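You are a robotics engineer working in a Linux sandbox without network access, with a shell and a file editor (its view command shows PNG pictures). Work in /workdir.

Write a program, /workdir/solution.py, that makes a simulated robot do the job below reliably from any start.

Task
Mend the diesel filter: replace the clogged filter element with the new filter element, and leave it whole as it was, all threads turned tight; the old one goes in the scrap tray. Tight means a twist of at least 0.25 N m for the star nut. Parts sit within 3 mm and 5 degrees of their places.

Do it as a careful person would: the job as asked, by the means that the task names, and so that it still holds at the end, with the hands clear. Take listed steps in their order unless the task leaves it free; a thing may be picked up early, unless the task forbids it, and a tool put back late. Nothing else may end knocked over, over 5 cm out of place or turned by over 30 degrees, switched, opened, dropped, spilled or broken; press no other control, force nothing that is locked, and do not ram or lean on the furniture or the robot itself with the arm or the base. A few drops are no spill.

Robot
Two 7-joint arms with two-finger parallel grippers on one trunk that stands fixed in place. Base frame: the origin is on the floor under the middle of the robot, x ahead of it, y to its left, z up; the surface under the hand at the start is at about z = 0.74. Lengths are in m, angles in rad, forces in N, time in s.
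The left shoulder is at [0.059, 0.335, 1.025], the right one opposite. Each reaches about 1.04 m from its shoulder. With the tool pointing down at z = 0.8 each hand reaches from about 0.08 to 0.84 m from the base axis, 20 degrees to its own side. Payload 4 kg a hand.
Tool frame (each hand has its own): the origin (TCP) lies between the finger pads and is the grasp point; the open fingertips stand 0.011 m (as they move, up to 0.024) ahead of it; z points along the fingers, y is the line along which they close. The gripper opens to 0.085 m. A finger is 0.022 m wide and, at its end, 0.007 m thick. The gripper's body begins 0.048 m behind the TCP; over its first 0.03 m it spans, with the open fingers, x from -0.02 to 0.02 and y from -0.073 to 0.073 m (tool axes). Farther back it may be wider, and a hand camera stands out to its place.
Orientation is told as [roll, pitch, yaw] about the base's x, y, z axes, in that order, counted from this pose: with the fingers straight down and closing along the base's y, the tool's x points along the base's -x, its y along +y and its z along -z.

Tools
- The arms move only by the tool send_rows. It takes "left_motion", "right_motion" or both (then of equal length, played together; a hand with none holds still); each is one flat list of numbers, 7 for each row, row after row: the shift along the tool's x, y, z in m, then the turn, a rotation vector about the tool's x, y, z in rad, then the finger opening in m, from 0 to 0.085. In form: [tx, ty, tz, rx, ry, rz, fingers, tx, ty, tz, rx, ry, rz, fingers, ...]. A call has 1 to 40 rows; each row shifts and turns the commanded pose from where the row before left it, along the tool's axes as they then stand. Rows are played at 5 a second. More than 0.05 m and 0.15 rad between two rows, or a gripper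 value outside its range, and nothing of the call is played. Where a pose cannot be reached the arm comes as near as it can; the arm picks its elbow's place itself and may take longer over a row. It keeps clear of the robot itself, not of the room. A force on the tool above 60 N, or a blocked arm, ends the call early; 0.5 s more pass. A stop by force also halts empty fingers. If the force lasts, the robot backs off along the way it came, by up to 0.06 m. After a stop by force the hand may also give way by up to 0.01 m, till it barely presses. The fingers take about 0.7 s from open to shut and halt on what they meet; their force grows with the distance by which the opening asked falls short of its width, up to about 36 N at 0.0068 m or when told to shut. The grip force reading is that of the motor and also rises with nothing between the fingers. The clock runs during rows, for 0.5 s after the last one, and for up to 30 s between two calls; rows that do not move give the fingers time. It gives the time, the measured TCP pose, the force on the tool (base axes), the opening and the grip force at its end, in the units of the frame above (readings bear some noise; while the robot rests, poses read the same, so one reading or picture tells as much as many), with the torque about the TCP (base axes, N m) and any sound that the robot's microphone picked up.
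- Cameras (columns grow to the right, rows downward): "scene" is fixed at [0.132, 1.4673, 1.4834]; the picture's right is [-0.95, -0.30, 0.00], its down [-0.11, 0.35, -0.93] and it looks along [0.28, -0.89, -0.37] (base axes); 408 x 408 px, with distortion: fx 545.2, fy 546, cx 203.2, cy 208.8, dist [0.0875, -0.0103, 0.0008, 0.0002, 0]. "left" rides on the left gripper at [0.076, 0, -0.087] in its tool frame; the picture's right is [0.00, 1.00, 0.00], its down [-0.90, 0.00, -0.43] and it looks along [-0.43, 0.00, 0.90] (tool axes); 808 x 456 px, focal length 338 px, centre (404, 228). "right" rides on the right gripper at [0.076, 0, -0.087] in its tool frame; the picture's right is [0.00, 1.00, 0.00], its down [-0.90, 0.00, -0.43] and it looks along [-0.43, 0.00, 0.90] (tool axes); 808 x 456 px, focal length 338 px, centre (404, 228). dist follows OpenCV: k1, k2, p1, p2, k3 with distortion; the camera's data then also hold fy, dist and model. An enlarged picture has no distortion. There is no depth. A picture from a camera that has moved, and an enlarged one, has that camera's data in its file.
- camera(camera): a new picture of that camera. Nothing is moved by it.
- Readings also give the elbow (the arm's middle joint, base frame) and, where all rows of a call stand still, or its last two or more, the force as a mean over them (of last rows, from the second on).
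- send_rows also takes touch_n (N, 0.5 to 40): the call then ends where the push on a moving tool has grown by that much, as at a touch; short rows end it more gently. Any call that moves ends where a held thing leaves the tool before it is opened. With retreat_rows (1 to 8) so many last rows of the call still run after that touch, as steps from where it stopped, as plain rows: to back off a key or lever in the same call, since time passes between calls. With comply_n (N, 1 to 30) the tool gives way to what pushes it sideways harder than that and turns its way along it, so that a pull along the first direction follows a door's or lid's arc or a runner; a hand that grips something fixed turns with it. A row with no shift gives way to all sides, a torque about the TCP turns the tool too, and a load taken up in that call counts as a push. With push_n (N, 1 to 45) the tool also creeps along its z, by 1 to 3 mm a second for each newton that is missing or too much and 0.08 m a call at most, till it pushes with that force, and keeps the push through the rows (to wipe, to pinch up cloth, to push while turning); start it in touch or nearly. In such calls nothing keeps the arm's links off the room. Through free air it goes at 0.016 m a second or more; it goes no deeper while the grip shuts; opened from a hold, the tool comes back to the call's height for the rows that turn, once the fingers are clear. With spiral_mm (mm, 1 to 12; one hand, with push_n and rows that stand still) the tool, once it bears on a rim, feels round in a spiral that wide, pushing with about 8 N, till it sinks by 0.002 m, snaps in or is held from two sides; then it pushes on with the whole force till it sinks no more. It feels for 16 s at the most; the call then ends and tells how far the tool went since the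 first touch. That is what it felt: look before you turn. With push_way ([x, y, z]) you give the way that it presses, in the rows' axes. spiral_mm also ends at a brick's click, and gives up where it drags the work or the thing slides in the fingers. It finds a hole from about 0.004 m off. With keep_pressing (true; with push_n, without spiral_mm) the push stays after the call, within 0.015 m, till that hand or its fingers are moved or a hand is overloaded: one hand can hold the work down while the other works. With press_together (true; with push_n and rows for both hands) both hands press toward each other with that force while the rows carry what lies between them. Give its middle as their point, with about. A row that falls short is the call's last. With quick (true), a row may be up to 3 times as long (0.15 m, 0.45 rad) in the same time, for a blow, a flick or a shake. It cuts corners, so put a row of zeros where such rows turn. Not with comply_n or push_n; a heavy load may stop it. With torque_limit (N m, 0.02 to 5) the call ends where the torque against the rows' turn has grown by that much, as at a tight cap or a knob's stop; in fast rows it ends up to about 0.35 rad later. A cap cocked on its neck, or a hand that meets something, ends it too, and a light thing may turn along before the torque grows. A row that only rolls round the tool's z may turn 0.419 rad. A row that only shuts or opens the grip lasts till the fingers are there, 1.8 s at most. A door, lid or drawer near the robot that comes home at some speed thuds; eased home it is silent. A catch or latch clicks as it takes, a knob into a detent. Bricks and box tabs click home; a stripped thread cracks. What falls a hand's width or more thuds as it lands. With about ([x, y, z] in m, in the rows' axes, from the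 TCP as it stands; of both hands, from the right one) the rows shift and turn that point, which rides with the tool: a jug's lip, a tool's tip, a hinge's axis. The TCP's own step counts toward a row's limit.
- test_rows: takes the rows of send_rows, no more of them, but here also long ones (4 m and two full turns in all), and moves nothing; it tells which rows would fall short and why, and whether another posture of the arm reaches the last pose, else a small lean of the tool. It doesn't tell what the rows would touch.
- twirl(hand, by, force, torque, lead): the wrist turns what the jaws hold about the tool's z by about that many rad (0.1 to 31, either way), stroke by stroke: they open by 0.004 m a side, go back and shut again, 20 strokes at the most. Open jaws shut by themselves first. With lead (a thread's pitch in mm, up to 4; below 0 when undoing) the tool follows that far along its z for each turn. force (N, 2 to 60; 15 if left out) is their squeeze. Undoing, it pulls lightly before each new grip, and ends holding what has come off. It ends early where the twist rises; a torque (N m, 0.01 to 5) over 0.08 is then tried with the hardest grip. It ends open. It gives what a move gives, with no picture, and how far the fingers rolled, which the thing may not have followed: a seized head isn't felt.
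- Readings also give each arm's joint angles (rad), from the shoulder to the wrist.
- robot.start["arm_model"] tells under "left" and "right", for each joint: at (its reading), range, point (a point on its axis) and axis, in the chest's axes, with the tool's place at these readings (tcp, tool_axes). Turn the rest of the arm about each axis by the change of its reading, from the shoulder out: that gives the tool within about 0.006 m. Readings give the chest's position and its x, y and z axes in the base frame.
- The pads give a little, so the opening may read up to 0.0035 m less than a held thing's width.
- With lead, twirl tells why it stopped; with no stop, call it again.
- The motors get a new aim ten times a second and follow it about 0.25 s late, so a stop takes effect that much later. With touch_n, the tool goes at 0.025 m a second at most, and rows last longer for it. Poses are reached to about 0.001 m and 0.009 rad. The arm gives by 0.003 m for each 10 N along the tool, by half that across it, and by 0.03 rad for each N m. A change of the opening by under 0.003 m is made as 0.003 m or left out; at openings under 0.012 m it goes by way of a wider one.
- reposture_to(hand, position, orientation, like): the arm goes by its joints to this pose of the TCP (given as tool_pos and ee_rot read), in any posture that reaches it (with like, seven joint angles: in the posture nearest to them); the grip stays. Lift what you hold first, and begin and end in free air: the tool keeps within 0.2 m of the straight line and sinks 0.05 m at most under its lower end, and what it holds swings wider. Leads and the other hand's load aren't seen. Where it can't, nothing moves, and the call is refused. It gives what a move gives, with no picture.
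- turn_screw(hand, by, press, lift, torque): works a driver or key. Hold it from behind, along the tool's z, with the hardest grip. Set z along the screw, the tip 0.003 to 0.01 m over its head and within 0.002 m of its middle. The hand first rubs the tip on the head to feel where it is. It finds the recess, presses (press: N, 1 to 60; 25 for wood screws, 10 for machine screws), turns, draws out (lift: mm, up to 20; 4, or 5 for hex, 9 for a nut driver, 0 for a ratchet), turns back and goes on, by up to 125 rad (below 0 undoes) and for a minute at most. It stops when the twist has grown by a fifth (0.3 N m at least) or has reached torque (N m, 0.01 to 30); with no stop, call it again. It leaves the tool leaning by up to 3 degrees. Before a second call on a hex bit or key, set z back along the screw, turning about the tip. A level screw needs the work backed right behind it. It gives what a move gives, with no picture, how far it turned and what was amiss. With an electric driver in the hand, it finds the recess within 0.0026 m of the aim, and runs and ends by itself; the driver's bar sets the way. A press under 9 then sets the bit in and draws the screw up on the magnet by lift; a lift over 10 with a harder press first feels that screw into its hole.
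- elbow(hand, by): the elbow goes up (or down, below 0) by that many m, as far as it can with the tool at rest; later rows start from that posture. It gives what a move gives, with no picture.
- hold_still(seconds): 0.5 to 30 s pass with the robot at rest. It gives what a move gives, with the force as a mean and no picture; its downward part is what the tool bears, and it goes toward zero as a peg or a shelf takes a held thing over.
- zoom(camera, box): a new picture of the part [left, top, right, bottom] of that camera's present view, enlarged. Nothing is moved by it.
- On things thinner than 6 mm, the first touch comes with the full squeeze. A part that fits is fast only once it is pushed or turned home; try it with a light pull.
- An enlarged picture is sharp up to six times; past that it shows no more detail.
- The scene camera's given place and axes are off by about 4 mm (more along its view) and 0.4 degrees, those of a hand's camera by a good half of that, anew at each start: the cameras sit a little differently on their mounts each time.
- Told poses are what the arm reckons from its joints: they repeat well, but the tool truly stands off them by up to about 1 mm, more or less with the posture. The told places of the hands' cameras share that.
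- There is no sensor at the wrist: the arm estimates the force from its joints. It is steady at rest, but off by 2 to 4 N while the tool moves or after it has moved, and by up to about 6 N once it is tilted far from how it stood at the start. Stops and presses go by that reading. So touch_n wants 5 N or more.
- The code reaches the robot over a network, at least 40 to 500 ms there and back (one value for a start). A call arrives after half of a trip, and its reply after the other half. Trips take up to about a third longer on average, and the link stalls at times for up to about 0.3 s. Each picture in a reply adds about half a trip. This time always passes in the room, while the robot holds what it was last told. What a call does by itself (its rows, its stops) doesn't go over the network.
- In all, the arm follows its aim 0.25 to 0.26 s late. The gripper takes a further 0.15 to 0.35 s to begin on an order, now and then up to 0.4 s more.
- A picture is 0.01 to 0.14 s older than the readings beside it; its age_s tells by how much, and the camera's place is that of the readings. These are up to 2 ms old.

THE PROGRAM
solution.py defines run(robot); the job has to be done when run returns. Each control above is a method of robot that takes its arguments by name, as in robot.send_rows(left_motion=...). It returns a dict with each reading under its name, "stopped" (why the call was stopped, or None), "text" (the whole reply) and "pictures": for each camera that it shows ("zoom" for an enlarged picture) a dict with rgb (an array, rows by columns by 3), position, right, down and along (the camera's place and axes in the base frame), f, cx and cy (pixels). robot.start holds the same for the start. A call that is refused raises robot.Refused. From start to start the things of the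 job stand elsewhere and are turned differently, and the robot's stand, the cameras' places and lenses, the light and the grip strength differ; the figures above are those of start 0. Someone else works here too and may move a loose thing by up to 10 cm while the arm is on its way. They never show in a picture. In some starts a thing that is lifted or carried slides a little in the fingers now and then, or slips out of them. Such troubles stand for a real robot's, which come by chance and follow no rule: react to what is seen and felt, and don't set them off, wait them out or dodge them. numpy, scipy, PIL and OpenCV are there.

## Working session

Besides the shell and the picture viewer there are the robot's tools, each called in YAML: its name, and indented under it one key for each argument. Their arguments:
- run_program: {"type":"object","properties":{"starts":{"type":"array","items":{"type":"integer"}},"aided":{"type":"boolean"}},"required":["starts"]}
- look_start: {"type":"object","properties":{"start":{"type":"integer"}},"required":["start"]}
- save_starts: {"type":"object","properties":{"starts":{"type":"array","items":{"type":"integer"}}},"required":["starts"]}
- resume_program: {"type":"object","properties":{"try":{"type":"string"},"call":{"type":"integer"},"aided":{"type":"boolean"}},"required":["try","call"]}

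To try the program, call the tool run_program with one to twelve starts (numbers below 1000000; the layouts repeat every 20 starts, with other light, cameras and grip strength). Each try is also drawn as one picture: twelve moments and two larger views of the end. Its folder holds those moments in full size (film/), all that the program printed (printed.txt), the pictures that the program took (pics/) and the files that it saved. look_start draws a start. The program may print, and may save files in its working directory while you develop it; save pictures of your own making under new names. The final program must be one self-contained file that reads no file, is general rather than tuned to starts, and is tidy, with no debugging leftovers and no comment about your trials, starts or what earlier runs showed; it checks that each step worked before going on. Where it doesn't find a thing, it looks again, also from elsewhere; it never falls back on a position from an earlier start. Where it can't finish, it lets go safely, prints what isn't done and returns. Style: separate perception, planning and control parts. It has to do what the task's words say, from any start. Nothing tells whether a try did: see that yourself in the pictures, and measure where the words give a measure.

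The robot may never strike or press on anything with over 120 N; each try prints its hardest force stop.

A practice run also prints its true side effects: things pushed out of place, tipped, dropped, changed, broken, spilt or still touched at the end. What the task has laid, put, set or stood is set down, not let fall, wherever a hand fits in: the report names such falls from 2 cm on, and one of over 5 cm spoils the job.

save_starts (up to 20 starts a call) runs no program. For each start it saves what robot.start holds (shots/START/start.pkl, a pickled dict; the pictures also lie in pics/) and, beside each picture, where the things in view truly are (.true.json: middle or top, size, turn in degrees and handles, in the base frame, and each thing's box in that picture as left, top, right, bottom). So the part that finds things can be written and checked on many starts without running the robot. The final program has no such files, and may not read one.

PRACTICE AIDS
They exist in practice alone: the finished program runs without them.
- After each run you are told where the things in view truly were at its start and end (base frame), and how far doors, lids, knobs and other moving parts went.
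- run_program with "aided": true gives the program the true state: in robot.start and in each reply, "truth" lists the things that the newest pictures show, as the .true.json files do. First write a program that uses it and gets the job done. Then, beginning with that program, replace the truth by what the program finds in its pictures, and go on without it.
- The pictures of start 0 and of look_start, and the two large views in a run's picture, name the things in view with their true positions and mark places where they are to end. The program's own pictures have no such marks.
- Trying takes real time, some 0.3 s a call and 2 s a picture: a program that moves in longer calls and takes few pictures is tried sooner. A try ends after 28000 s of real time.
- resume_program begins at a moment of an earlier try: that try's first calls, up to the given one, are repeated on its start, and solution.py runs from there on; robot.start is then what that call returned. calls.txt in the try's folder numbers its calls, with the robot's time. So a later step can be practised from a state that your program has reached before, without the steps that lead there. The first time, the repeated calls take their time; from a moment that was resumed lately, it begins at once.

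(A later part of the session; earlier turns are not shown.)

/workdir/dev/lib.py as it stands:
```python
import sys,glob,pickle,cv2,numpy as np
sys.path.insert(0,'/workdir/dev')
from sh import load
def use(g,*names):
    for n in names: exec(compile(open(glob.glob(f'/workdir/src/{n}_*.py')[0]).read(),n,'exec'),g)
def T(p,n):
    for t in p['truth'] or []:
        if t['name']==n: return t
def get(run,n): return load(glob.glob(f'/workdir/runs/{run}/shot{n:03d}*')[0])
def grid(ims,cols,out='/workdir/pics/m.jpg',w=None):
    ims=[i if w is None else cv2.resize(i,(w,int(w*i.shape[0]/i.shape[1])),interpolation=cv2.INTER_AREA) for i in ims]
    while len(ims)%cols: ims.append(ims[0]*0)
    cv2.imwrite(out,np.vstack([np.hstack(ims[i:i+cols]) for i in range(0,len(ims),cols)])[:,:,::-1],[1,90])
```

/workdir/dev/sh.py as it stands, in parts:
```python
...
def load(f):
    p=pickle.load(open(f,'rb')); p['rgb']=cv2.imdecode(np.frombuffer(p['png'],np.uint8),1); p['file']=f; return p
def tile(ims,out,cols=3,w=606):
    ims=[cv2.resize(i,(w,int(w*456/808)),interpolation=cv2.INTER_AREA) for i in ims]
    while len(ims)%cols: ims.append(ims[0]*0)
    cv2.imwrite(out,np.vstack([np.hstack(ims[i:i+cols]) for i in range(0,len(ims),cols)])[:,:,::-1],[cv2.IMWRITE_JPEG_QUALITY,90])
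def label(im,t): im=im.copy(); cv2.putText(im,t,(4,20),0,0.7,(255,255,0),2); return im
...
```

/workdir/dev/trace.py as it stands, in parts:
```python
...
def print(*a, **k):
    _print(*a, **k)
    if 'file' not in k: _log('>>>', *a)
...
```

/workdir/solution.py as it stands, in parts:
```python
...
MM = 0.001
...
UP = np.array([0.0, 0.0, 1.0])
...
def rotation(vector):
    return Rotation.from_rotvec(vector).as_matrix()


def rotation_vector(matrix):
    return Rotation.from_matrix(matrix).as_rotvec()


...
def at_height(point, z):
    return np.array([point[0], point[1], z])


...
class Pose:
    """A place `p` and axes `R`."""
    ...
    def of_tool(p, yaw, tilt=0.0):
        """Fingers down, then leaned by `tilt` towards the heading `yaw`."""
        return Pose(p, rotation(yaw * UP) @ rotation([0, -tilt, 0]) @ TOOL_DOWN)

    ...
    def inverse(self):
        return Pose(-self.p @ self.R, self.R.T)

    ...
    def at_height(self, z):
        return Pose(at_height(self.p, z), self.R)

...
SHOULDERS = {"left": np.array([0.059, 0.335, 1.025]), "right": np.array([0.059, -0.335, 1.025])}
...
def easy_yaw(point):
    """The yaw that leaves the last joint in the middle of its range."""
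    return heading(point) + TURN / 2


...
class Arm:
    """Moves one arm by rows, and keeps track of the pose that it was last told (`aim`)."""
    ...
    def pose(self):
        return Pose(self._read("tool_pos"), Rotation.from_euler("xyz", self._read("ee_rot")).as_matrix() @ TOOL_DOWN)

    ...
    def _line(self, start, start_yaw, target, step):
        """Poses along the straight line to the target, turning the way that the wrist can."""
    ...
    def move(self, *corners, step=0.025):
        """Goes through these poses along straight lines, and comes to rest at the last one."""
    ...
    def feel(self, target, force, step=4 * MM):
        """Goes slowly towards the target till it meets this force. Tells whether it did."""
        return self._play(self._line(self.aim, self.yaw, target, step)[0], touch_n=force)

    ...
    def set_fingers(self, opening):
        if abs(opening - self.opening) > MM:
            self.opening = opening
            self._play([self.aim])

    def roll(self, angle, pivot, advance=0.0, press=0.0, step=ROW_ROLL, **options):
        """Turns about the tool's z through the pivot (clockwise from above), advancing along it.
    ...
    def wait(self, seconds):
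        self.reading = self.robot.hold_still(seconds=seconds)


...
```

```bash
cd /workdir; for r in 018_start2 018_start7 012_start4 012_start0 012_start3 012_start18; do echo == $r; awk '/locate_held dome/{c++} c>=2' runs/$r/log.txt | awk '/fasten/{exit} {print}' | grep -E "feel|T dome|locate_held|>>>|locate filter" | sed -E 's#^([0-9]+) t[0-9/]+ [a-z_/]*/([a-z_]+/[a-z_]+)#\1 \2#; s#stopped in row ([0-9]+).*#STOP\1#; s#0\.([0-9]{3,4})#.\1#g; s#^ +#  #; s#\{.touch_n.: ##' | cut -c1-130; done
```

```text
== 018_start2
  locate_held dome 0.1s .5334 .0183 .9270 yaw 0.3 lean 0.3 moved -0.5 -1.4 -0.0 m 0.68 err -1.6 -0.7 0.0
174 lower_to/feel 23 5.0} p .5348 .0198 .9308 r -.016 -.008 2.555 F -1.9 0.5 -0.6 Mz 0.11 w .0321 j7 .264
  T dome .535 0.02 .832 -89.0 1
176 lower_to/feel 5 6.0} p .5347 .0199 .9292 r -.016 -.008 2.555 F -1.7 0.8 1.6 Mz 0.09 w .0321 j7 .264 STOP3
177 lower_to/feel 4 6.0} p .5344 .0200 .9281 r -.016 -.008 2.555 F -0.9 1.1 -0.6 Mz 0.08 w .0321 j7 .262 STOP3
>>> Trying again: the dome stuck on the stud.
  T dome .496 .044 .927 -89.0 1
  locate filter bowl 0.3s .5342 .0200 .7525 yaw 0.2 lean 0.0 moved 0.4 0.3 0.5 m 0.74 err -0.8 -0.0 0.5
  T dome .535 .021 .928 -89.0 1
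  locate_held dome 0.1s .5337 .0204 .9285 yaw 0.2 lean 0.8 moved -0.8 1.0 0.3 m 0.67 err -1.3 -0.6 0.5
184 lower_to/feel 23 5.0} p .5342 .0198 .9318 r -.007 .012 2.555 F 0.1 1.7 1.0 Mz 0.03 w .0321 j7 .269
  T dome .535 0.02 .834 -89.0 1
186 lower_to/feel 5 6.0} p .5340 .0198 .9281 r -.007 .010 2.555 F 0.8 1.8 1.1 Mz 0.01 w .0321 j7 .269 STOP3
187 lower_to/feel 4 6.0} p .5343 .0200 .9185 r -.007 .014 2.555 F 0.1 2.7 2.1 Mz 0.05 w .0321 j7 .272 STOP4
  T dome .535 0.02 .821 -89.0 0
== 018_start7
  locate_held dome 0.1s .6323 .1202 .9270 yaw 0.2 lean 0.3 moved 0.1 0.1 0.1 m 0.70 err -1.7 0.2 0.0
174 lower_to/feel 23 5.0} p .6313 .1202 .9316 r -.007 .002 2.784 F 0.3 0.9 -0.8 Mz 0.13 w .0317 j7 .267
  T dome .634 0.12 .834 -90.0 0
176 lower_to/feel 5 6.0} p .6316 .1199 .9300 r -.005 .002 2.784 F -0.8 1.6 -3.2 Mz 0.0 w .0317 j7 .267 STOP3
177 lower_to/feel 4 6.0} p .6313 .1205 .9292 r -.002 .003 2.784 F -0.4 0.7 -2.9 Mz 0.04 w .0317 j7 .271 STOP3
>>> Trying again: the dome stuck on the stud.
  T dome .593 .136 .927 -90.0 0
  locate filter bowl 0.3s .6331 .1205 .7520 yaw 0.0 lean 0.0 moved 0.2 0.1 0.0 m 0.74 err -1.9 0.5 0.0
  T dome .635 0.12 .928 -90.0 0
  locate_held dome 0.1s .6332 .1211 .9277 yaw 0.2 lean 0.1 moved -0.1 0.3 -0.2 m 0.71 err -1.8 1.1 -0.3
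184 lower_to/feel 23 5.0} p .6324 .1201 .9321 r .000 .000 2.784 F -0.9 -1.1 0.3 Mz 0.19 w .0317 j7 .265
  T dome .635 0.12 .834 -91.0 0
186 lower_to/feel 5 6.0} p .6326 .1206 .9299 r .000 .000 2.784 F -1.6 0.2 1.7 Mz 0.25 w .0317 j7 .265 STOP3
187 lower_to/feel 4 6.0} p .6325 .1205 .9288 r .000 .000 2.784 F -1.7 0.4 -0.3 Mz 0.24 w .0312 j7 .265 STOP3
>>> Trying again: the dome stuck on the stud.
  T dome .592 .136 .926 -91.0 1
  locate filter bowl 0.4s .6329 .1205 .7521 yaw 0.0 lean 0.0 moved -0.2 -0.0 0.1 m 0.78 err -2.1 0.5 0.1
  T dome .634 0.12 .928 -91.0 1
  locate_held dome 0.1s .6312 .1206 .9285 yaw 0.2 lean 1.0 moved -1.5 0.2 0.1 m 0.75 err -2.8 0.6 0.5
194 lower_to/feel 23 5.0} p .6318 .1208 .9325 r .000 .021 2.786 F 0.1 0.6 -0.2 Mz 0.33 w .0312 j7 .269
  T dome .635 0.12 .834 -91.0 0
196 lower_to/feel 5 6.0} p .6318 .1209 .9287 r .000 .021 2.786 F -0.9 -0.7 -1.5 Mz 0.2 w .0312 j7 .269 STOP4
197 lower_to/feel 4 6.0} p .6318 .1204 .9190 r -.002 .023 2.784 F -1.0 -0.5 0.6 Mz 0.19 w .0312 j7 .272 STOP4
  T dome .635 0.12 .821 -91.0 0
== 012_start4
  locate_held dome 0.1s .5958 .0429 .9228 yaw 0.2 lean 0.1 moved 0.1 0.6 -1.4 m 0.73 err 0.8 0.9 -0.2
240 lower_to/feel 19 6.0} p .6360 .0199 .9481 r -.003 -.002 2.644 F -0.2 1.0 -1.4 Mz -0.06 w .0321 j7 -.307
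245 start_on_stud/feel 8 5.0} p .6369 .0197 .9357 r -.003 .000 2.644 F -0.4 1.8 -0.4 Mz 0.0 w .0321 j7 -.318
246 lower_to/feel 5 6.0} p .6367 .0195 .9292 r -.003 -.002 2.644 F -1.1 0.1 -1.7 Mz -0.06 w .0321 j7 -.323 STOP4
247 lower_to/feel 4 6.0} p .6368 .0196 .9297 r -.002 .000 2.644 F -0.7 0.0 -1.7 Mz -0.09 w .0321 j7 -.321 STOP3
>>> Trying again: the dome stuck on the stud.
  T dome .595 .042 .924 -93.0 1
  locate filter bowl 0.4s .6365 .0205 .7523 yaw -0.0 lean 0.0 moved -0.1 0.0 -0.0 m 0.68 err 0.5 0.5 0.3
  T dome .595 .042 .923 -93.0 1
  locate_held dome 0.1s .5953 .0427 .9244 yaw 0.0 lean 1.3 moved -1.3 1.4 -0.2 m 0.74 err 0.3 0.7 1.4
253 lower_to/feel 19 6.0} p .6351 .0194 .9495 r .000 .023 2.643 F -1.1 0.2 -2.0 Mz -0.11 w .0321 j7 -0.33
257 start_on_stud/feel 8 5.0} p .6359 .0206 .9351 r .000 .023 2.643 F -0.2 -0.5 -0.9 Mz 0.21 w .0321 j7 -.342
258 lower_to/feel 5 6.0} p .6359 .0196 .9193 r .000 .025 2.643 F -0.8 -1.2 2.8 Mz -0.04 w .0321 j7 -.356
  T dome .636 0.02 .821 -94.0 0
== 012_start0
  locate_held dome 0.1s .5454 .0820 .9223 yaw -0.7 lean 0.3 moved -1.5 -0.7 -0.3 m 0.75 err -0.6 -1.0 -0.7
213 lower_to/feel 19 6.0} p .5881 .0614 .9457 r -.004 .000 2.662 F -0.4 -0.8 -2.4 Mz 0.19 w .0318 j7 -.353
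218 start_on_stud/feel 8 5.0} p .5897 .0600 .9317 r -.004 .000 2.662 F 0.6 -1.6 -2.7 Mz 0.18 w .0318 j7 -.358
219 lower_to/feel 5 6.0} p .5894 .0602 .9267 r -.004 .000 2.662 F -0.1 0.1 -1.7 Mz 0.21 w .0318 j7 -.361 STOP4
220 lower_to/feel 4 6.0} p .5894 .0601 .9209 r -.002 .002 2.662 F -1.3 -1.0 -1.3 Mz 0.18 w .0318 j7 -.363 STOP4
  T dome .588 .061 .821 -90.0 0
== 012_start3
  locate_held dome 0.1s .4958 .0429 .9231 yaw 0.5 lean 0.3 moved 0.2 0.4 -0.1 m 0.68 err -1.2 -0.1 -0.9
224 lower_to/feel 19 6.0} p .5346 .0176 .9546 r -.005 .007 2.553 F -1.5 -1.0 -1.5 Mz -0.1 w .0319 j7 -.454 STOP19
225 lower_to/feel 2 6.0} p .5339 .0178 .9476 r -.007 .007 2.553 F -0.8 -0.8 -1.1 Mz -0.07 w .0319 j7 -.463
230 start_on_stud/feel 8 5.0} p .5332 .0196 .9346 r -.007 .007 2.552 F -2.0 -0.3 -0.5 Mz -0.01 w .0319 j7 -.469
231 lower_to/feel 5 6.0} p .5333 .0195 .9226 r -.005 .007 2.552 F -1.7 0.5 -1.9 Mz -0.13 w .0315 j7 -.476 STOP5
  T dome .534 0.02 .821 -88.0 0
== 012_start18
  locate_held dome 0.1s .5436 .0922 .9243 yaw 0.3 lean 0.2 moved -0.1 0.2 0.5 m 0.69 err -0.4 0.2 0.3
224 lower_to/feel 19 6.0} p .5842 .0714 .9468 r .003 .000 2.679 F -0.1 -1.9 1.0 Mz 0.12 w .032 j7 -.463
229 start_on_stud/feel 8 5.0} p .5843 .0703 .9340 r .003 .000 2.679 F -0.7 -1.3 0.3 Mz 0.07 w .032 j7 -.473
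230 lower_to/feel 5 6.0} p .5840 .0703 .9275 r .003 -.002 2.679 F -0.7 -2.5 0.8 Mz 0.09 w .032 j7 -.475 STOP4
231 lower_to/feel 4 6.0} p .5840 .0704 .9181 r .002 .000 2.679 F -0.9 -1.8 2.6 Mz -0.15 w .032 j7 -.482 STOP4
  T dome .585 0.07 .821 -90.0 0
```

```bash
cd /workdir; grep -B14 -A6 -m1 ">>>" runs/018_start6/log.txt | sed -E 's#^([0-9]+) (t[0-9]+)[0-9/]+ [a-z_/]*/([a-z_]+/[a-z_]+)#\1 \2 \3#; s#0\.([0-9]{3,4})#.\1#g; s#^ +#  #' | cut -c1-190; grep -h "locate_held" runs/018_start*/log.txt | cut -c19-130
```

```text
161 zoom #45 put_on/start_on_stud/sight_stud/sight_filter/look/look
  locate filter bowl 0.3s .5350 .0216 .7529 yaw -0.5 lean 0.0 moved 0.2 -0.1 0.9 m 0.83 err -0.0 1.6 0.9
162 t365 travel/move 9  p .3744 .1535 .9747 r .002 -.002 2.613 F -1.5 -1.0 0.0 Mz -0.09 w .0696 j7 0.15
163 t367 hover_over/set_fingers 1  p .3740 .1531 .9752 r .004 .000 2.613 F -1.8 -0.8 0.7 Mz -0.12 w .0536 j7 0.15
164 zoom #46 put_on/start_on_stud/pick/grasp/hover_over/sight/glance/look/look
  locate dome 0.1s .3738 .1518 .7414 yaw 3.2 lean 0.0 moved -0.1 -0.3 1.2 m 0.83 err -0.2 0.8 1.4
165 t369 grasp/move 6  p .3744 .1527 .8688 r .004 .000 2.613 F -0.8 0.2 1.2 Mz -0.09 w .0536 j7 .283
166 t372 lower_to/feel 8 {'touch_n': 6.0} p .3740 .1531 .8391 r .004 -.002 2.613 F -2.1 -0.2 0.3 Mz -0.02 w .0536 j7 .323
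167 zoom #47 put_on/start_on_stud/pick/grasp/glance/look/look
  locate dome 0.1s .3741 .1520 .7397 yaw 3.2 lean 0.0 moved 0.3 0.2 -1.7 m 0.76 err 0.1 1.0 -0.3
168 t374 grasp/move 2  p .3744 .1528 .8370 r .004 .000 2.613 F -0.1 0.5 0.7 Mz -0.04 w .0536 j7 .326
169 t375 shut_on/set_fingers 1  p .3744 .1526 .8373 r .004 .000 2.613 F -0.7 -0.2 0.8 Mz -0.05 w .0316 j7 .326
170 t377 pick/move 4  p .3745 .1527 .8580 r .004 .000 2.611 F -0.4 -0.4 -1.2 Mz -0.09 w .0316 j7 .293
171 t379 travel/move 11  p .3747 .1527 .9943 r .004 .002 2.613 F -1.9 0.2 -1.3 Mz -0.1 w 0.0 j7 .131 stopped in row 4 (left hand): the held thing left the tool
>>> Trying again: a part slipped out of the fingers.
172 t381/1181 regroup/set_fingers 1  p .3748 .1528 .9946 r .004 .000 2.613 F -1.4 0.1 -0.8 Mz -0.09 w .0853 j7 .131
173 t383/1184 regroup/wait hold_still {'seconds': 1.0} p .3748 .1528 .9947 r .004 .000 2.613 F -1.4 0.2 -0.8 Mz -0.09 w .0853 j7 .131
174 t384 travel/move 4  p .3744 .1521 1.0806 r .004 .000 2.613 F -1.6 -1.3 -1.0 Mz -0.12 w .0853 j7 .086
175 camera #48 regroup/search/look/look
  T dome .425 .056 .727 56.0 85
  T star nut .395 .017 0.74 42.0 0
star nut 0.2s 0.3913 0.0195 0.7655 yaw -98.1 lean 0.3 moved -1.2 -0.6 0.2 m 0.64 err -1.7 -0.5 0.5
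dome 0.1s 0.3738 0.1499 0.7648 yaw 3.1 lean 0.4 moved 0.4 -0.5 -0.5 m 0.77 err -1.2 -0.1 -0.2
pressure plate 0.1s 0.5651 0.2014 0.7772 yaw 18.4 lean 0.1 moved 0.2 0.8 0.0 m 0.81 err -0.9 0.4 0.2
clogged element 0.1s 0.5304 -0.2354 0.8010 yaw -17.0 lean 0.4 moved -0.7 1.0 0.1 m 0.80 err -1.6 0.6 0.0
new element 0.1s 0.5328 0.0206 0.9281 yaw -25.5 lean 0.1 moved 0.1 0.6 0.5 m 0.82 err -1.2 0.6 0.1
pressure plate 0.1s 0.5323 0.0206 0.9274 yaw -0.2 lean 0.3 moved -0.5 0.9 -0.1 m 0.79 err -1.7 0.6 0.4
dome 0.1s 0.5338 0.0209 0.9272 yaw 0.1 lean 0.1 moved 0.1 0.5 0.7 m 0.71 err -1.2 0.9 0.2
dome 0.1s 0.5330 0.0205 0.9267 yaw 0.2 lean 0.1 moved -0.2 -0.4 -0.1 m 0.75 err -1.0 0.5 -0.3
dome 0.1s 0.5338 0.0208 0.9274 yaw 0.2 lean 0.1 moved 0.4 0.1 0.1 m 0.73 err -1.2 0.8 0.4
star nut 0.2s 0.5347 0.0149 0.9258 yaw -85.3 lean 0.3 moved 1.1 -6.1 -0.7 m 0.51 err -1.3 -1.1 0.8
star nut 0.2s 0.3901 0.0171 0.7661 yaw -98.7 lean 0.6 moved -1.2 -2.0 0.6 m 0.61 err -1.9 0.1 1.1
dome 0.1s 0.3729 0.1499 0.7648 yaw 3.1 lean 0.5 moved 0.3 -0.4 0.1 m 0.75 err -1.1 -0.1 -0.2
pressure plate 0.1s 0.5532 0.2005 0.7764 yaw 18.2 lean 0.2 moved -0.3 -0.1 -0.1 m 0.80 err -1.8 0.5 -0.6
clogged element 0.1s 0.5285 -0.2379 0.8007 yaw -17.0 lean 0.0 moved -0.4 -0.7 0.6 m 0.77 err -1.5 0.1 -0.3
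new element 0.1s 0.5340 0.0192 0.9275 yaw -26.4 lean 0.2 moved 0.3 -0.3 0.4 m 0.80 err -1.0 0.2 0.5
pressure plate 0.1s 0.5339 0.0198 0.9274 yaw -0.2 lean 0.3 moved -0.1 -0.2 0.3 m 0.81 err -2.1 -0.2 -0.6
dome 0.1s 0.5334 0.0183 0.9270 yaw 0.3 lean 0.3 moved -0.5 -1.4 -0.0 m 0.68 err -1.6 -0.7 0.0
dome 0.1s 0.5337 0.0204 0.9285 yaw 0.2 lean 0.8 moved -0.8 1.0 0.3 m 0.67 err -1.3 -0.6 0.5
star nut 0.3s 0.5330 0.0188 0.9268 yaw -89.8 lean 0.1 moved -1.3 -0.8 -0.3 m 0.46 err -1.0 -1.2 -0.2
star nut 0.2s 0.3938 0.0232 0.7634 yaw -100.3 lean 2.8 moved -0.0 1.4 -1.5 m 0.56 err -0.2 1.2 1.4
dome 0.1s 0.3745 0.1525 0.7640 yaw 3.2 lean 0.1 moved 0.7 0.8 -0.2 m 0.71 err -0.5 1.5 0.0
pressure plate 0.2s 0.5464 0.2019 0.7768 yaw 18.1 lean 0.1 moved 1.7 1.0 0.7 m 0.79 err -0.6 0.9 -0.2
clogged element 0.1s 0.5277 -0.2346 0.8013 yaw -17.2 lean 0.5 moved -0.8 2.5 0.6 m 0.83 err -0.3 1.4 0.3
new element 0.1s 0.5355 0.0233 0.9273 yaw -29.7 lean 0.2 moved 0.3 1.5 0.7 m 0.79 err -0.5 1.3 0.3
pressure plate 0.1s 0.5353 0.0228 0.9271 yaw 0.1 lean 0.1 moved 0.7 0.8 0.4 m 0.79 err -0.7 0.8 0.1
star nut 0.2s 0.4902 0.1186 0.7649 yaw -95.8 lean 0.2 moved -1.3 -0.7 0.5 m 0.69 err -1.8 -0.4 -0.1
dome 0.1s 0.4735 0.2504 0.7641 yaw 8.9 lean 0.1 moved 0.3 0.3 -0.7 m 0.69 err -1.5 0.4 0.1
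pressure plate 0.2s 0.4927 0.0300 0.7639 yaw -14.5 lean 0.1 moved 0.2 -0.1 0.2 m 0.74 err -2.3 1.0 -0.1
clogged element 0.1s 0.6254 -0.1403 0.8003 yaw -19.5 lean 0.2 moved -1.1 0.6 0.6 m 0.79 err -2.6 0.7 -0.7
new element 0.1s 0.6333 0.1202 0.9280 yaw -14.4 lean 0.3 moved 0.3 0.5 0.4 m 0.76 err -1.7 0.2 0.0
pressure plate 0.1s 0.6329 0.1209 0.9279 yaw 0.1 lean 0.4 moved 0.6 0.3 0.0 m 0.80 err -2.1 0.9 -0.1
dome 0.1s 0.6323 0.1202 0.9270 yaw 0.2 lean 0.3 moved 0.1 0.1 0.1 m 0.70 err -1.7 0.2 0.0
dome 0.1s 0.6332 0.1211 0.9277 yaw 0.2 lean 0.1 moved -0.1 0.3 -0.2 m 0.71 err -1.8 1.1 -0.3
dome 0.1s 0.6312 0.1206 0.9285 yaw 0.2 lean 1.0 moved -1.5 0.2 0.1 m 0.75 err -2.8 0.6 0.5
star nut 0.2s 0.6323 0.1198 0.9269 yaw -76.2 lean 0.2 moved -1.5 -0.5 -0.5 m 0.57 err -1.7 -1.2 -0.1
```

```bash
cd /workdir
cat dev/sh.py; cat dev/ds.py; for r in 014 015 016 017; do ls runs/${r}_start18 | grep shot | tr '\n' ' '; echo; done; cat dev/e8.py | head -60
```

```text
import pickle,glob,sys,cv2,numpy as np
def load(f):
    p=pickle.load(open(f,'rb')); p['rgb']=cv2.imdecode(np.frombuffer(p['png'],np.uint8),1); p['file']=f; return p
def tile(ims,out,cols=3,w=606):
    ims=[cv2.resize(i,(w,int(w*456/808)),interpolation=cv2.INTER_AREA) for i in ims]
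    while len(ims)%cols: ims.append(ims[0]*0)
    cv2.imwrite(out,np.vstack([np.hstack(ims[i:i+cols]) for i in range(0,len(ims),cols)])[:,:,::-1],[cv2.IMWRITE_JPEG_QUALITY,90])
def label(im,t): im=im.copy(); cv2.putText(im,t,(4,20),0,0.7,(255,255,0),2); return im
if __name__=='__main__':
    run=sys.argv[1]; fs=[glob.glob(f'runs/{run}/shot{int(n):03d}*')[0] for n in sys.argv[4:]]
    tile([label(load(f)['rgb'],f.split('shot')[1][:-4]) for f in fs],'pics/m.jpg',int(sys.argv[2]),int(sys.argv[3]))
# dataset helpers: truth poses of parts in stored shots, calibrated mounts
from lib import *
import os,json
use(globals(),'a','b','c')
TN={'filter dome':DOME,'star nut':NUT,'diesel filter bowl':BOWL,'pressure plate':PLATE,'clogged filter element':OLD_ELEMENT,'new filter element':NEW_ELEMENT,'filter job board':BOARD,'filter scrap':TRAY}
def truth(ts):
    out={}
    for t in ts or []:
        P=TN.get(t['name'])
        if P is None: continue
        yaw=np.radians(t['yaw']+(90 if P in(BOWL,BOARD,TRAY) else 0))
        out[P]=(Pose.upright(np.array(t['top'])-[0,0,.004] if P is TRAY else at_height(t['centre'],t['foot_top_z'][0]),yaw),t.get('tilt',0))
    return out
def mk(p,mount=np.zeros(6)): return View(p,Pose(p['tcp'],p['R']),p['width'],mount)
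def draw(p,v,bodies,screens=(),txt=''):
    im=p['rgb'].copy(); cs,_=cv2.findContours(v.clear,cv2.RETR_LIST,cv2.CHAIN_APPROX_SIMPLE); cv2.drawContours(im,cs,-1,(0,255,255),1)
    for i,b in enumerate(bodies):
        pts,nm,f,off,con=match_edges(b,v,[*screens,*bodies[:i],*bodies[i+1:]],MM)
        for u,o,c in zip(v.project(b.pose.to_world(pts)),off,con):
            cv2.circle(im,(int(u[0]*16),int(u[1]*16)),20,(0,0,255) if abs(o)<1 and c>.05 else (255,0,255),-1,cv2.LINE_AA,4)
    cv2.putText(im,txt,(4,20),0,.7,(255,255,0),2)
    return im
RUNS=sorted(r for r in os.listdir('/workdir/runs') if r[:3] in('009','010','011'))
def shots(run): return [load(f) for f in sorted(glob.glob(f'/workdir/runs/{run}/shot*.pkl'))]
def start(n):
    s=pickle.load(open(f'/workdir/shots/{n}/start.pkl','rb')); p=dict(s['pictures']['left'])
    p.update(tcp=s['left_tool_pos'],R=Rotation.from_euler('xyz',s['left_ee_rot']).as_matrix()@TOOL_DOWN,width=s['left_width'],cam='left',tag='start',file=str(n),truth=sum([json.load(open(f))['things'] for f in glob.glob(f'/workdir/shots/{n}/pics/*.true.json')],[]))
    return p
MOUNTS=pickle.load(open('/workdir/dev/mounts.pkl','rb'))
if __name__=='__main__':
    for run in RUNS:
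        ps=[p for p in shots(run) if p['tag']=='calib']; vs=[mk(p) for p in ps]; t={}
        for p in ps: t.update(truth(p['truth']))
        B=[Body(P.shape,t[P][0],(.005,.005,.0005,0,0,.05 if P.period else 0)) for P in (BOWL,DOME,NUT)]
        fit(B,vs,reaches=np.array([6,4,3,2,1,.6])*MM,mount_slack=(.003,)*3+(.004,)*3); MOUNTS[run]=vs[0].mount
        print(run,len(ps),np.round(vs[0].mount*1e3,1),[np.round((b.pose.p-t[P][0].p)*1e3,1).tolist() for b,P in zip(B,(BOWL,DOME,NUT))],[round(min(float(support(b,v,[o for o in B if o is not b])[0]) for v in vs),2) for b in B])
    pickle.dump(MOUNTS,open('/workdir/dev/mounts.pkl','wb'))
shot001_pre.pkl shot002_after.pkl shot003_pre.pkl shot004_after.pkl shot005_pre.pkl shot006_after.pkl shot007_pre.pkl shot008_after.pkl shot009_tour.pkl shot010_tour.pkl shot011_tour.pkl shot012_tour.pkl shot013_tour.pkl shot014_near.pkl shot015_nearz.pkl shot016_near.pkl shot017_nearz.pkl shot018_near.pkl shot019_nearz.pkl shot020_near.pkl shot021_nearz.pkl 
shot001_pre.pkl shot002_after.pkl shot003_pre.pkl shot004_after.pkl shot005_pre.pkl shot006_after.pkl shot007_pre.pkl shot008_after.pkl shot009_tour.pkl shot010_tour.pkl shot011_tour.pkl shot012_tour.pkl shot013_tour.pkl shot014_near.pkl shot015_nearz.pkl shot016_near.pkl shot017_nearz.pkl shot018_near.pkl shot019_nearz.pkl 
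shot001_pre.pkl shot002_after.pkl shot003_pre.pkl shot004_after.pkl shot005_pre.pkl shot006_after.pkl shot007_pre.pkl shot008_after.pkl shot009_tour.pkl shot010_tour.pkl shot011_tour.pkl shot012_tour.pkl shot013_tour.pkl shot014_near.pkl shot015_nearz.pkl shot016_near.pkl shot017_nearz.pkl shot018_near.pkl shot019_nearz.pkl shot020_near.pkl shot021_nearz.pkl shot022_near.pkl shot023_nearz.pkl 
shot001_pre.pkl shot002_after.pkl shot003_pre.pkl shot004_after.pkl shot005_pre.pkl shot006_after.pkl shot007_pre.pkl shot008_after.pkl shot009_tour.pkl shot010_tour.pkl shot011_tour.pkl shot012_tour.pkl shot013_tour.pkl shot014_near.pkl shot015_nearz.pkl shot016_near.pkl shot017_nearz.pkl shot018_near.pkl shot019_nearz.pkl shot020_near.pkl shot021_nearz.pkl 
# drop experiment; resume from 012_start18 call 131
import os
def job(robot):
    rng=np.random.default_rng(int.from_bytes(os.urandom(4),'little'))
    A=Arm(robot,'left'); A.w=.085; A.grip(.085)
    F=np.array([.585,.07,0])
    spots={'pressure plate':(.326,-.07,.763),'star nut':(.366,.069,.770),'filter dome':(.427,.229,.838),'new filter element':(.589,.23,.837)}
    names=list(spots); rng.shuffle(names)
    ends={n:(.585+r*np.cos(a),.07+r*np.sin(a)) for n,r,a in zip(names,rng.uniform(.03,.16,4),rng.uniform(1.2,3.6,4))}
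    for n in names:
        s=np.array(spots[n]); yaw=A.az(s)+np.pi
        A.go([s[0],s[1],1.0],yaw,0,w=.08); shot(A,'pre')
        c=TR[n]
        if c[2]>3 or np.linalg.norm(np.array(c[0][:2])-s[:2])>.03: continue
        s[:2]=c[0][:2]
        if n=='star nut': yaw=np.radians(c[1]+72-90); yaw+=np.round((A.az(s)+np.pi-yaw)/(np.pi/5))*np.pi/5
        A.go(s+[0,0,.04],yaw,0); A.go(s,step=.01); A.grip(0.)
        h=.175; d=np.array([*ends[n],0])-F; d/=np.linalg.norm(d)
        e=np.array([*ends[n],s[2]+h+.01])
        if n=='new filter element' or n=='filter dome': pass
        A.go(s+[0,0,h+.01]); A.go(e-.05*d)
        v=rng.choice([.01,.025,.025])
        rows=A.rows(A.p+4*v*d,None,None,0.,step=v*1.001)
        for r in rows[1:]: r[6]=.085
        A.send(rows+[[0]*6+[.085]]*8,'drop'); log('DROP',n,h,v,e.round(3))
        A.go([A.p[0],A.p[1],1.03]); shot(A,'after')
    for p,t in (((.45,.1),-1.5),((.45,.1),1.5),((.45,.33),0),((.42,-.1),0),((.6,.25),1.5)):
        A.go([*p,1.03],A.az(p)+np.pi+t,0); shot(A,'tour')
    for n in names+['filter spring']:
        c=np.array(TR[n][0]); log('END',n,TR[n])
        if c[2]<.7 or not .3<np.hypot(c[0]-.059,c[1]-.335)<.68: continue
        z=.93 if np.linalg.norm((c-F)[:2])>.16 else .97
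        A.go([A.p[0],A.p[1],1.0]); A.go([c[0],c[1],1.0],A.az(c)+np.pi+rng.uniform(-2,2),0); A.go([c[0],c[1],z]); shot(A,'near'); shot(A,'nearz',box=[222,40,586,245])
```

```bash
cd /workdir; mkdir -p pics; python3 - <<'EOF'
import sys; sys.path.insert(0,'dev')
from sh import *
fs=sorted(glob.glob('runs/01[4-7]_start18/shot*nearz.pkl'))+[glob.glob('runs/018_start6/shot048*')[0]]
ims=[]
for f in fs:
    p=load(f); ims.append(label(p['rgb'],f[5:8]+' '+f.split('shot')[1][:3]))
print(len(ims)); tile(ims,'pics/m.jpg',4,480)
EOF
```

```text
17
```

View /workdir/pics/m.jpg

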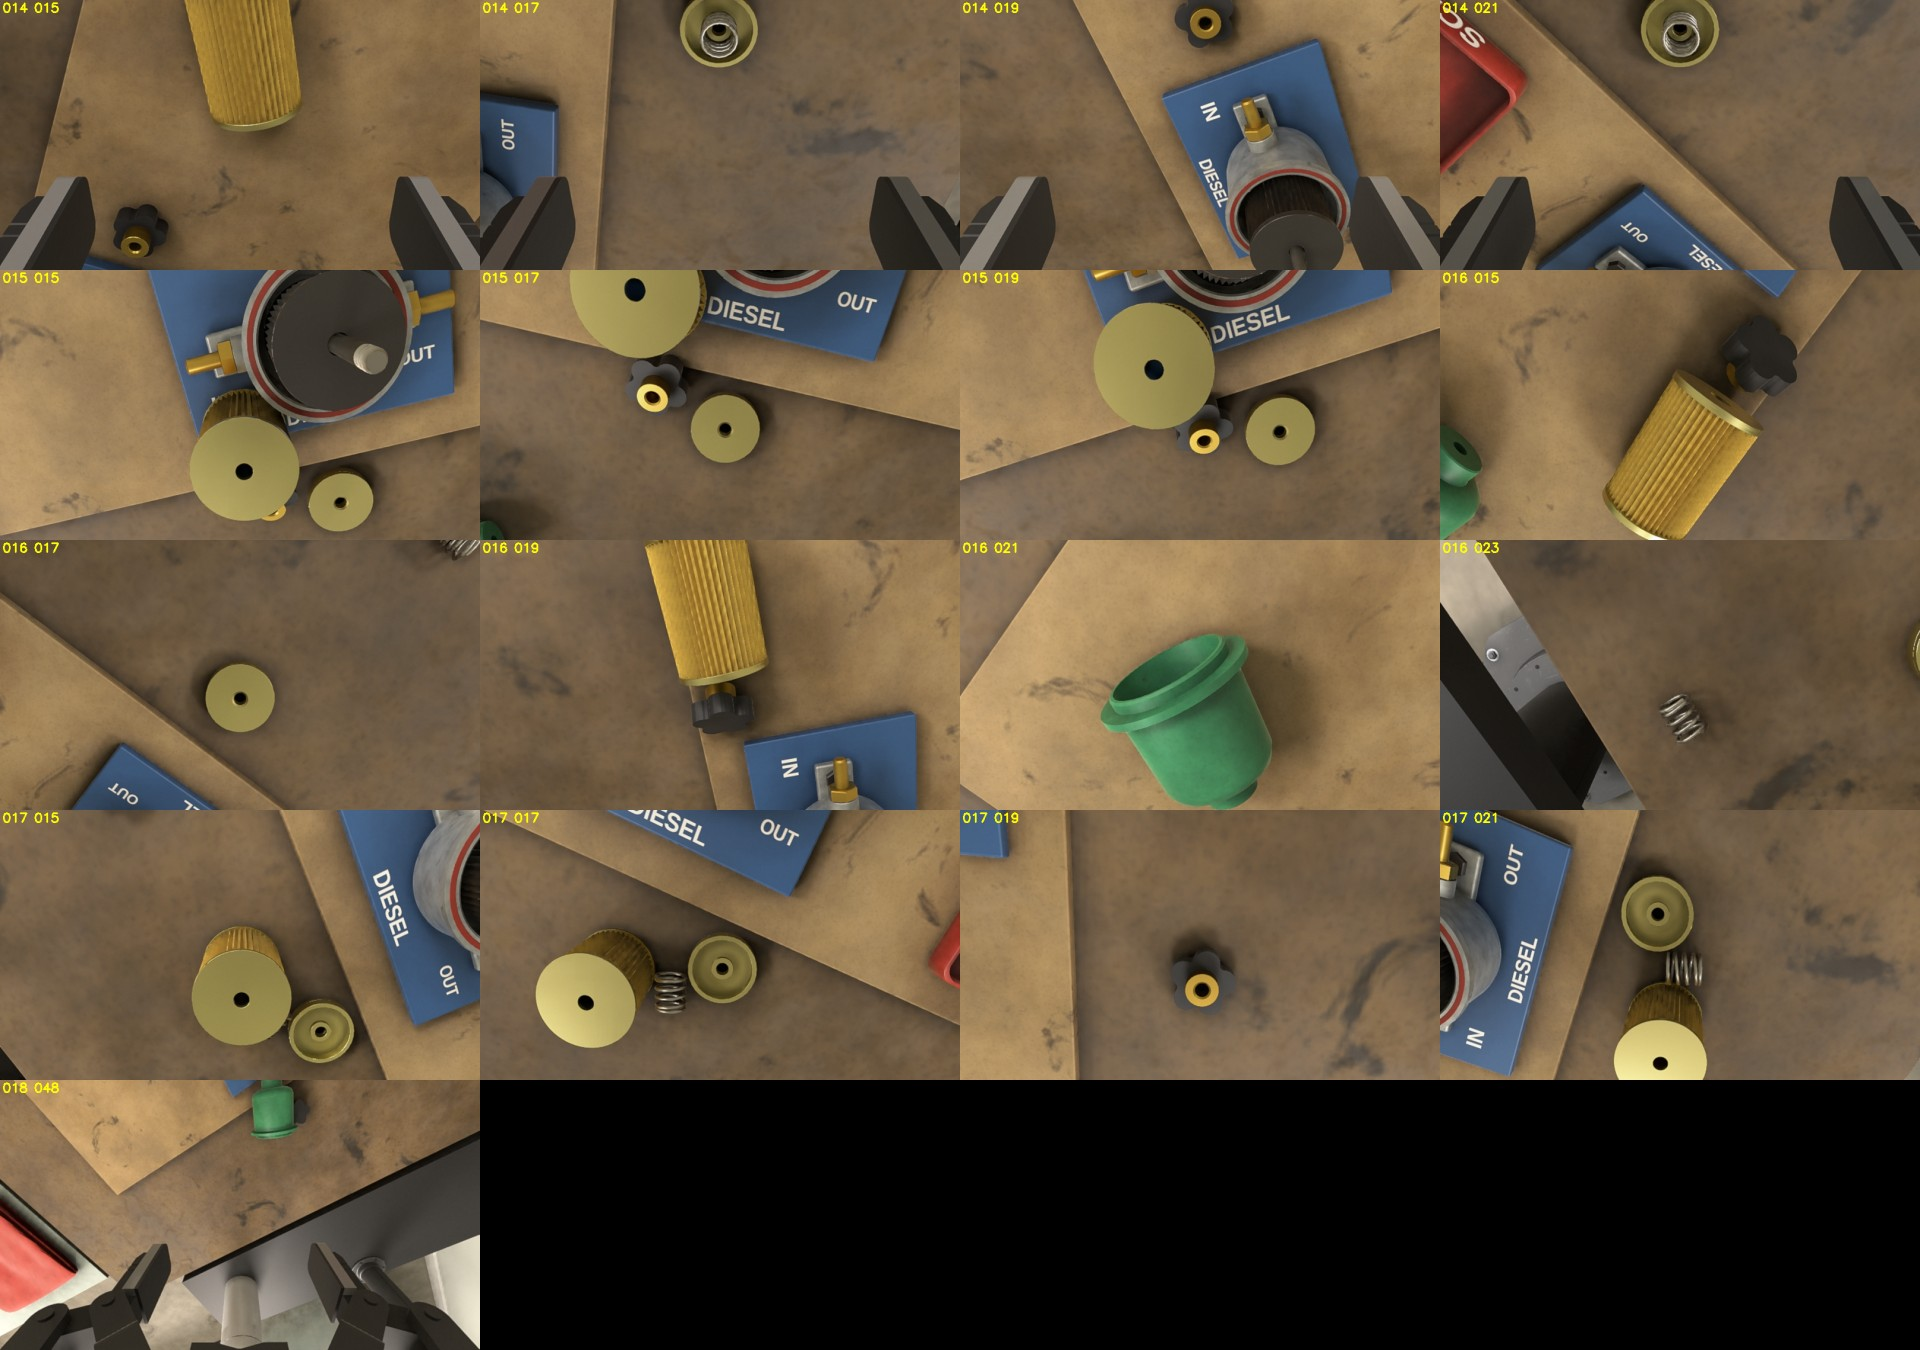

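```bash
cd /workdir; sed -n '172,178p' runs/018_start1/calls.txt | cut -c1-150; cat > dev/e9.py <<'EOF'

def run(robot):
    L=open('log.txt','w')
    def log(*a): print(*a,file=L,flush=True)
    A=Arm(robot,'left'); A.opening=0.0
    base=A.pose.at_height(.9335); A.move(base)
    def state(): 
        r=A.reading; return f"p {r['left_tool_pos']} F {r['left_ft_force']} M {r['left_moment']} w {r['left_width']}"
    def truth():
        d=robot.zoom(camera='left',box=[200,60,608,290]); return [(t['name'][-5:],t.get('centre'),t.get('tilt',0)) for t in d.get('truth',[]) if t['name'] in('filter dome','diesel filter bowl')]
    hole=base.p-[0,0,.02]
    def probe(shift,foot):
        R=rotation(np.cross(-UP,np.array([*foot,0])*MM)/.08)
        T=Pose(hole+R@(base.p-hole)+np.array([*shift,0])*MM,R@base.R)
        A.move(T); s0=state()
        hit=A.feel(T.at_height(.9235),6,step=1.5*MM)
        log(shift,foot,'HIT' if hit else 'pass',state(),'| before',s0)
        A.move(T)
    log(truth())
    probe((0,0),(0,0))
    for d in ((1,0),(-1,0),(0,1),(0,-1)): probe(d,(0,0))
    for d in ((1,0),(-1,0),(0,1),(0,-1)): probe((0,0),tuple(1.2*np.array(d)))
    log(truth())
    probe((0,0),(0,0))
    for d in ((2,0),(-2,0),(0,2),(0,-2)): probe((0,0),tuple(1.2*np.array(d)))
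    log(truth())
    probe((0,0),(0,0))
    for off in (.002,.003,.004,.006,.01):
        for name,f in (('test',robot.test_rows),):
            try: log(off,f(left_motion=[0,0,.0001,0,0,.4,0],about=[off,0,0])['text'][:200])
            except Exception as e: log(off,'refused',e)
    A.move(base.at_height(.9304)); A.set_fingers(.054); A.wait(1); log('released',truth())
    A.move(base.at_height(1.05))
    for off in (.0015,.002,.0025,.003,.004,.006,.01):
        try: A.roll(.4,np.array([off,0,0]),.0001); A.roll(-.4,np.array([off,0,0]),.0001); log(off,'ok')
        except robot.Refused as e: log(off,'refused',e)
    # how far the hand can be leaned at bench height
    for r in (.38,.46,.54,.62):
        for az in (-.9,-.3):
            p=SHOULDERS['left']*[1,1,0]+[r*np.cos(az),r*np.sin(az),.80]
            row=[]
            for turn in (-2.4,-1.57,-.8,0,.8,1.57,2.4):
                res=''
                for tilt in (-1.15,-.8,.8):
                    up=Pose.of_tool(at_height(p,1.0),easy_yaw(p)+turn); T=Pose.of_tool(p,easy_yaw(p)+turn,tilt)
                    poses=[]; start=A.aim; yaw=A.yaw
                    for c in (up,T):
                        line,yaw=A._line(start,yaw,c,.1); poses+=line[2::3]+[c]; start=c
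                    m=[]; cur=A.aim
                    for q in poses:
                        s=cur.inverse()@q; m+=[*s.p,*rotation_vector(s.R),.054]; cur=q
                    try: t=robot.test_rows(left_motion=[float(x) for x in m])['text']
                    except Exception as e: t='EXC '+str(e)
                    log('  ',r,az,turn,tilt,t.replace('\n',' | ')[:260])
EOF
cat src/[a-e]_*.py dev/e9.py > solution.py; python3 -m py_compile solution.py
```

```text
172 342.8 s send_rows
173 342.9 s zoom
174 344.2 s send_rows
175 349.5 s send_rows
176 349.6 s camera
177 351.0 s send_rows
178 352.6 s send_rows
```

resume_program:
  try: "018_start1"
  call: 175
  aided: true

```text
start 1: the program ran to its end; ended at 451 s after 239 calls; force stops 0; side effects: none; picture: runs/019_start1/film.png
truly, at the start (base frame, m): new filter element middle [0.476, 0.278, 0.792], turned -151.0 degrees; filter dome middle [0.535, 0.02, 0.863], turned -90.0 degrees; star nut middle [0.535, 0.02, 0.918], turned -90.0 degrees; filter scrap top [0.535, -0.245, 0.756], turned -90.0 degrees
truly, at the end (base frame, m): new filter element middle [0.535, 0.019, 0.818], turned -179.0 degrees; filter dome middle [0.534, 0.02, 0.863], turned -90.0 degrees; star nut middle [0.395, 0.02, 0.752], turned 45.0 degrees; clogged filter element middle [0.544, -0.236, 0.796], turned -106.0 degrees; filter scrap top [0.535, -0.245, 0.756], turned -90.0 degrees; diesel filter bowl middle [0.535, 0.02, 0.834], turned -90.0 degrees; filter job board middle [0.605, 0.02, 0.746], turned -90.0 degrees; scrap tray middle [0.535, -0.245, 0.767], turned -90.0 degrees; diesel filter leaflet middle [0.885, 0.02, 0.873], turned -90.0 degrees
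```

```bash
cd /workdir; head -32 runs/019_start1/log.txt | sed -E 's#0\.([0-9]{3,4})#.\1#g; s#, # #g; s#w .032##g' | cut -c1-200; tail -n +33 runs/019_start1/log.txt | awk '{$1=$2=$3=$4=""; print}' | sed -E 's/[0-9.]+/N/g' | sort | uniq -c | sort -rn | head
```

```text
[(' dome' [.535 0.02 .879] 0) (' bowl' [.535 0.02 .834] 0)]
(0 0) (0 0) HIT p [.5331 .0204 .9293] F [-2.9 -0.1 -3.3] M [0.1 -0.24 0.09]  | before p [.5332 0.02 .9338] F [1.1 1.3 -2.9] M [0.0 0.16 0.07] 
(1 0) (0 0) HIT p [.5337 .0207 .9326] F [-2.2 0.0 -1.4] M [0.25 -0.05 -0.02]  | before p [.5341 .0203 .9337] F [-4.3 -1.3 -2.0] M [0.42 -0.16 -0.06] 
(-1 0) (0 0) HIT p [.5329 .0203 .9295] F [-1.2 1.9 -2.1] M [0.01 -0.08 0.08]  | before p [.5331 0.02 .933] F [-0.4 -0.5 -3.6] M [0.39 0.07 0.08] 
(0 1) (0 0) pass p [.5336 .0206 .9229] F [-0.7 0.5 -2.0] M [0.02 0.2 0.12]  | before p [.5333 .0206 .9335] F [-1.5 -0.8 -3.0] M [0.15 -0.17 0.04] 
(0 -1) (0 0) HIT p [.5333 .0199 .9325] F [-2.1 3.7 -0.8] M [-0.12 0.11 0.15]  | before p [.5335 .0198 .9335] F [-1.7 3.2 -2.6] M [-0.02 -0.01 0.22] 
(0 0) (np.float64(1.2) np.float64(0.0)) HIT p [.5331 .0199 .9324] F [-0.8 1.5 -2.1] M [0.06 0.05 -0.02]  | before p [.5333 .0201 .9331] F [-1.2 4.2 -3.1] M [-0.13 0.13 0.05] 
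(0 0) (np.float64(-1.2) np.float64(0.0)) HIT p [.5338 .0202 .9322] F [0.2 1.7 -2.2] M [-0.04 0.16 -0.02]  | before p [.5336 .0198 .9338] F [-3.1 4.2 -3.4] M [-0.07 -0.06 0.03] 
(0 0) (np.float64(0.0) np.float64(1.2)) HIT p [.5333 .0198 .9322] F [1.0 2.6 -2.0] M [-0.14 0.22 -0.03]  | before p [.5335 .0198 .9326] F [-0.2 3.9 -3.0] M [-0.06 0.15 -0.02] 
(0 0) (np.float64(0.0) np.float64(-1.2)) HIT p [.5335 .0205 .9316] F [-0.9 1.4 -4.0] M [0.13 -0.24 0.4]  | before p [.5337 .0202 .9336] F [0.0 1.5 -3.3] M [0.21 0.04 0.12] 
[(' dome' [.535 .019 .879] 1) (' bowl' [.535 0.02 .834] 0)]
(0 0) (0 0) HIT p [.5333 0.02 .9294] F [-1.9 1.1 -3.1] M [0.1 -0.04 0.12]  | before p [.5334 .0198 .9342] F [-0.8 0.5 -4.4] M [0.36 -0.1 0.13] 
(0 0) (np.float64(2.4) np.float64(0.0)) HIT p [.5328 .0205 .9281] F [-1.8 -0.7 -3.8] M [0.2 0.0 0.13]  | before p [.5329 .0198 .9334] F [-2.3 0.5 -3.4] M [0.09 -0.29 0.03] 
(0 0) (np.float64(-2.4) np.float64(0.0)) HIT p [.5341 0.02 .929] F [-0.1 1.8 -4.6] M [-0.23 -0.05 0.07]  | before p [.5343 .0201 .9339] F [-0.9 1.9 -4.5] M [-0.26 -0.15 -0.03] 
(0 0) (np.float64(0.0) np.float64(2.4)) pass p [.5337 .0196 .9236] F [0.1 -1.2 -2.1] M [0.25 0.21 0.12]  | before p [.5336 .0195 .9341] F [-1.2 0.3 -2.8] M [-0.04 0.05 0.02] 
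(0 0) (np.float64(0.0) np.float64(-2.4)) HIT p [.5335 .021 .9294] F [-0.2 2.6 -2.2] M [-0.26 -0.12 0.07]  | before p [.5334 .0204 .9341] F [-0.2 2.3 -3.0] M [-0.26 -0.06 0.06] 
[(' dome' [.535 .019 .878] 1) (' bowl' [.535 0.02 .834] 0)]
(0 0) (0 0) HIT p [.5331 .0201 .9293] F [-0.9 0.6 -1.1] M [0.07 -0.19 0.06]  | before p [.5334 .0197 .9333] F [-1.1 1.9 -1.4] M [0.0 -0.1 0.05] 
.002 every row is in reach
.003 every row is in reach
.004 every row is in reach
.006 every row is in reach
0.01 every row is in reach
released [(' dome' [.534 0.02 .863] 0) (' bowl' [.535 0.02 .834] 0)]
.0015 ok
.002 ok
.0025 ok
.003 ok
.004 ok
.006 refused row 1 steps farther than a row can; nothing moved
0.01 refused row 1 steps farther than a row can; nothing moved
   0.38 -0.9 -2.4 -1.15 every row is in reach
    138     every row is in reach
      6     left hand would fall short: row N, N, N (row N: joint N at its end (N is at the shoulder); short by N m and N rad; no clear posture reaches the last pose from here)
      6     left hand would fall short: row N, N (row N: joint N at its end (N is at the shoulder); short by N m and N rad; no clear posture reaches the last pose from here; it does with the tool turned by [-N, -N, -N] rad about the base axes)
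      5     left hand would fall short: row N, N (row N: joint N at its end (N is at the shoulder); short by N m and N rad; no clear posture reaches the last pose from here; it does with the tool turned by [N, -N, N] rad about the base axes)
      4     left hand would fall short: row N, N (row N: joint N at its end (N is at the shoulder); short by N m and N rad; no clear posture reaches the last pose from here; it does with the tool turned by [-N, -N, N] rad about the base axes)
      2     left hand would fall short: row N, N (row N: joint N at its end (N is at the shoulder); short by N m and N rad; no clear posture reaches the last pose from here; it does with the tool turned by [N, -N, -N] rad about the base axes)
      1     left hand would fall short: row N, N, N (row N: joint N at its end (N is at the shoulder); short by N m and N rad; no clear posture reaches the last pose from here; it does with the tool turned by [N, -N, N] rad about the base axes)
      1     left hand would fall short: row N, N, N (row N: joint N at its end (N is at the shoulder); short by N m and N rad; no clear posture reaches the last pose from here; it does with the tool turned by [-N, -N, N] rad about the base axes)
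      1     left hand would fall short: row N, N (row N: the arm would meet the robot's body; short by N m and N rad; another posture of the arm reaches the last pose)
      1     left hand would fall short: row N, N (row N: joint N at its end (N is at the shoulder); short by N m and N rad; no clear posture reaches the last pose from here; it does with the tool turned by [-N, N, N] rad about the base axes)
```

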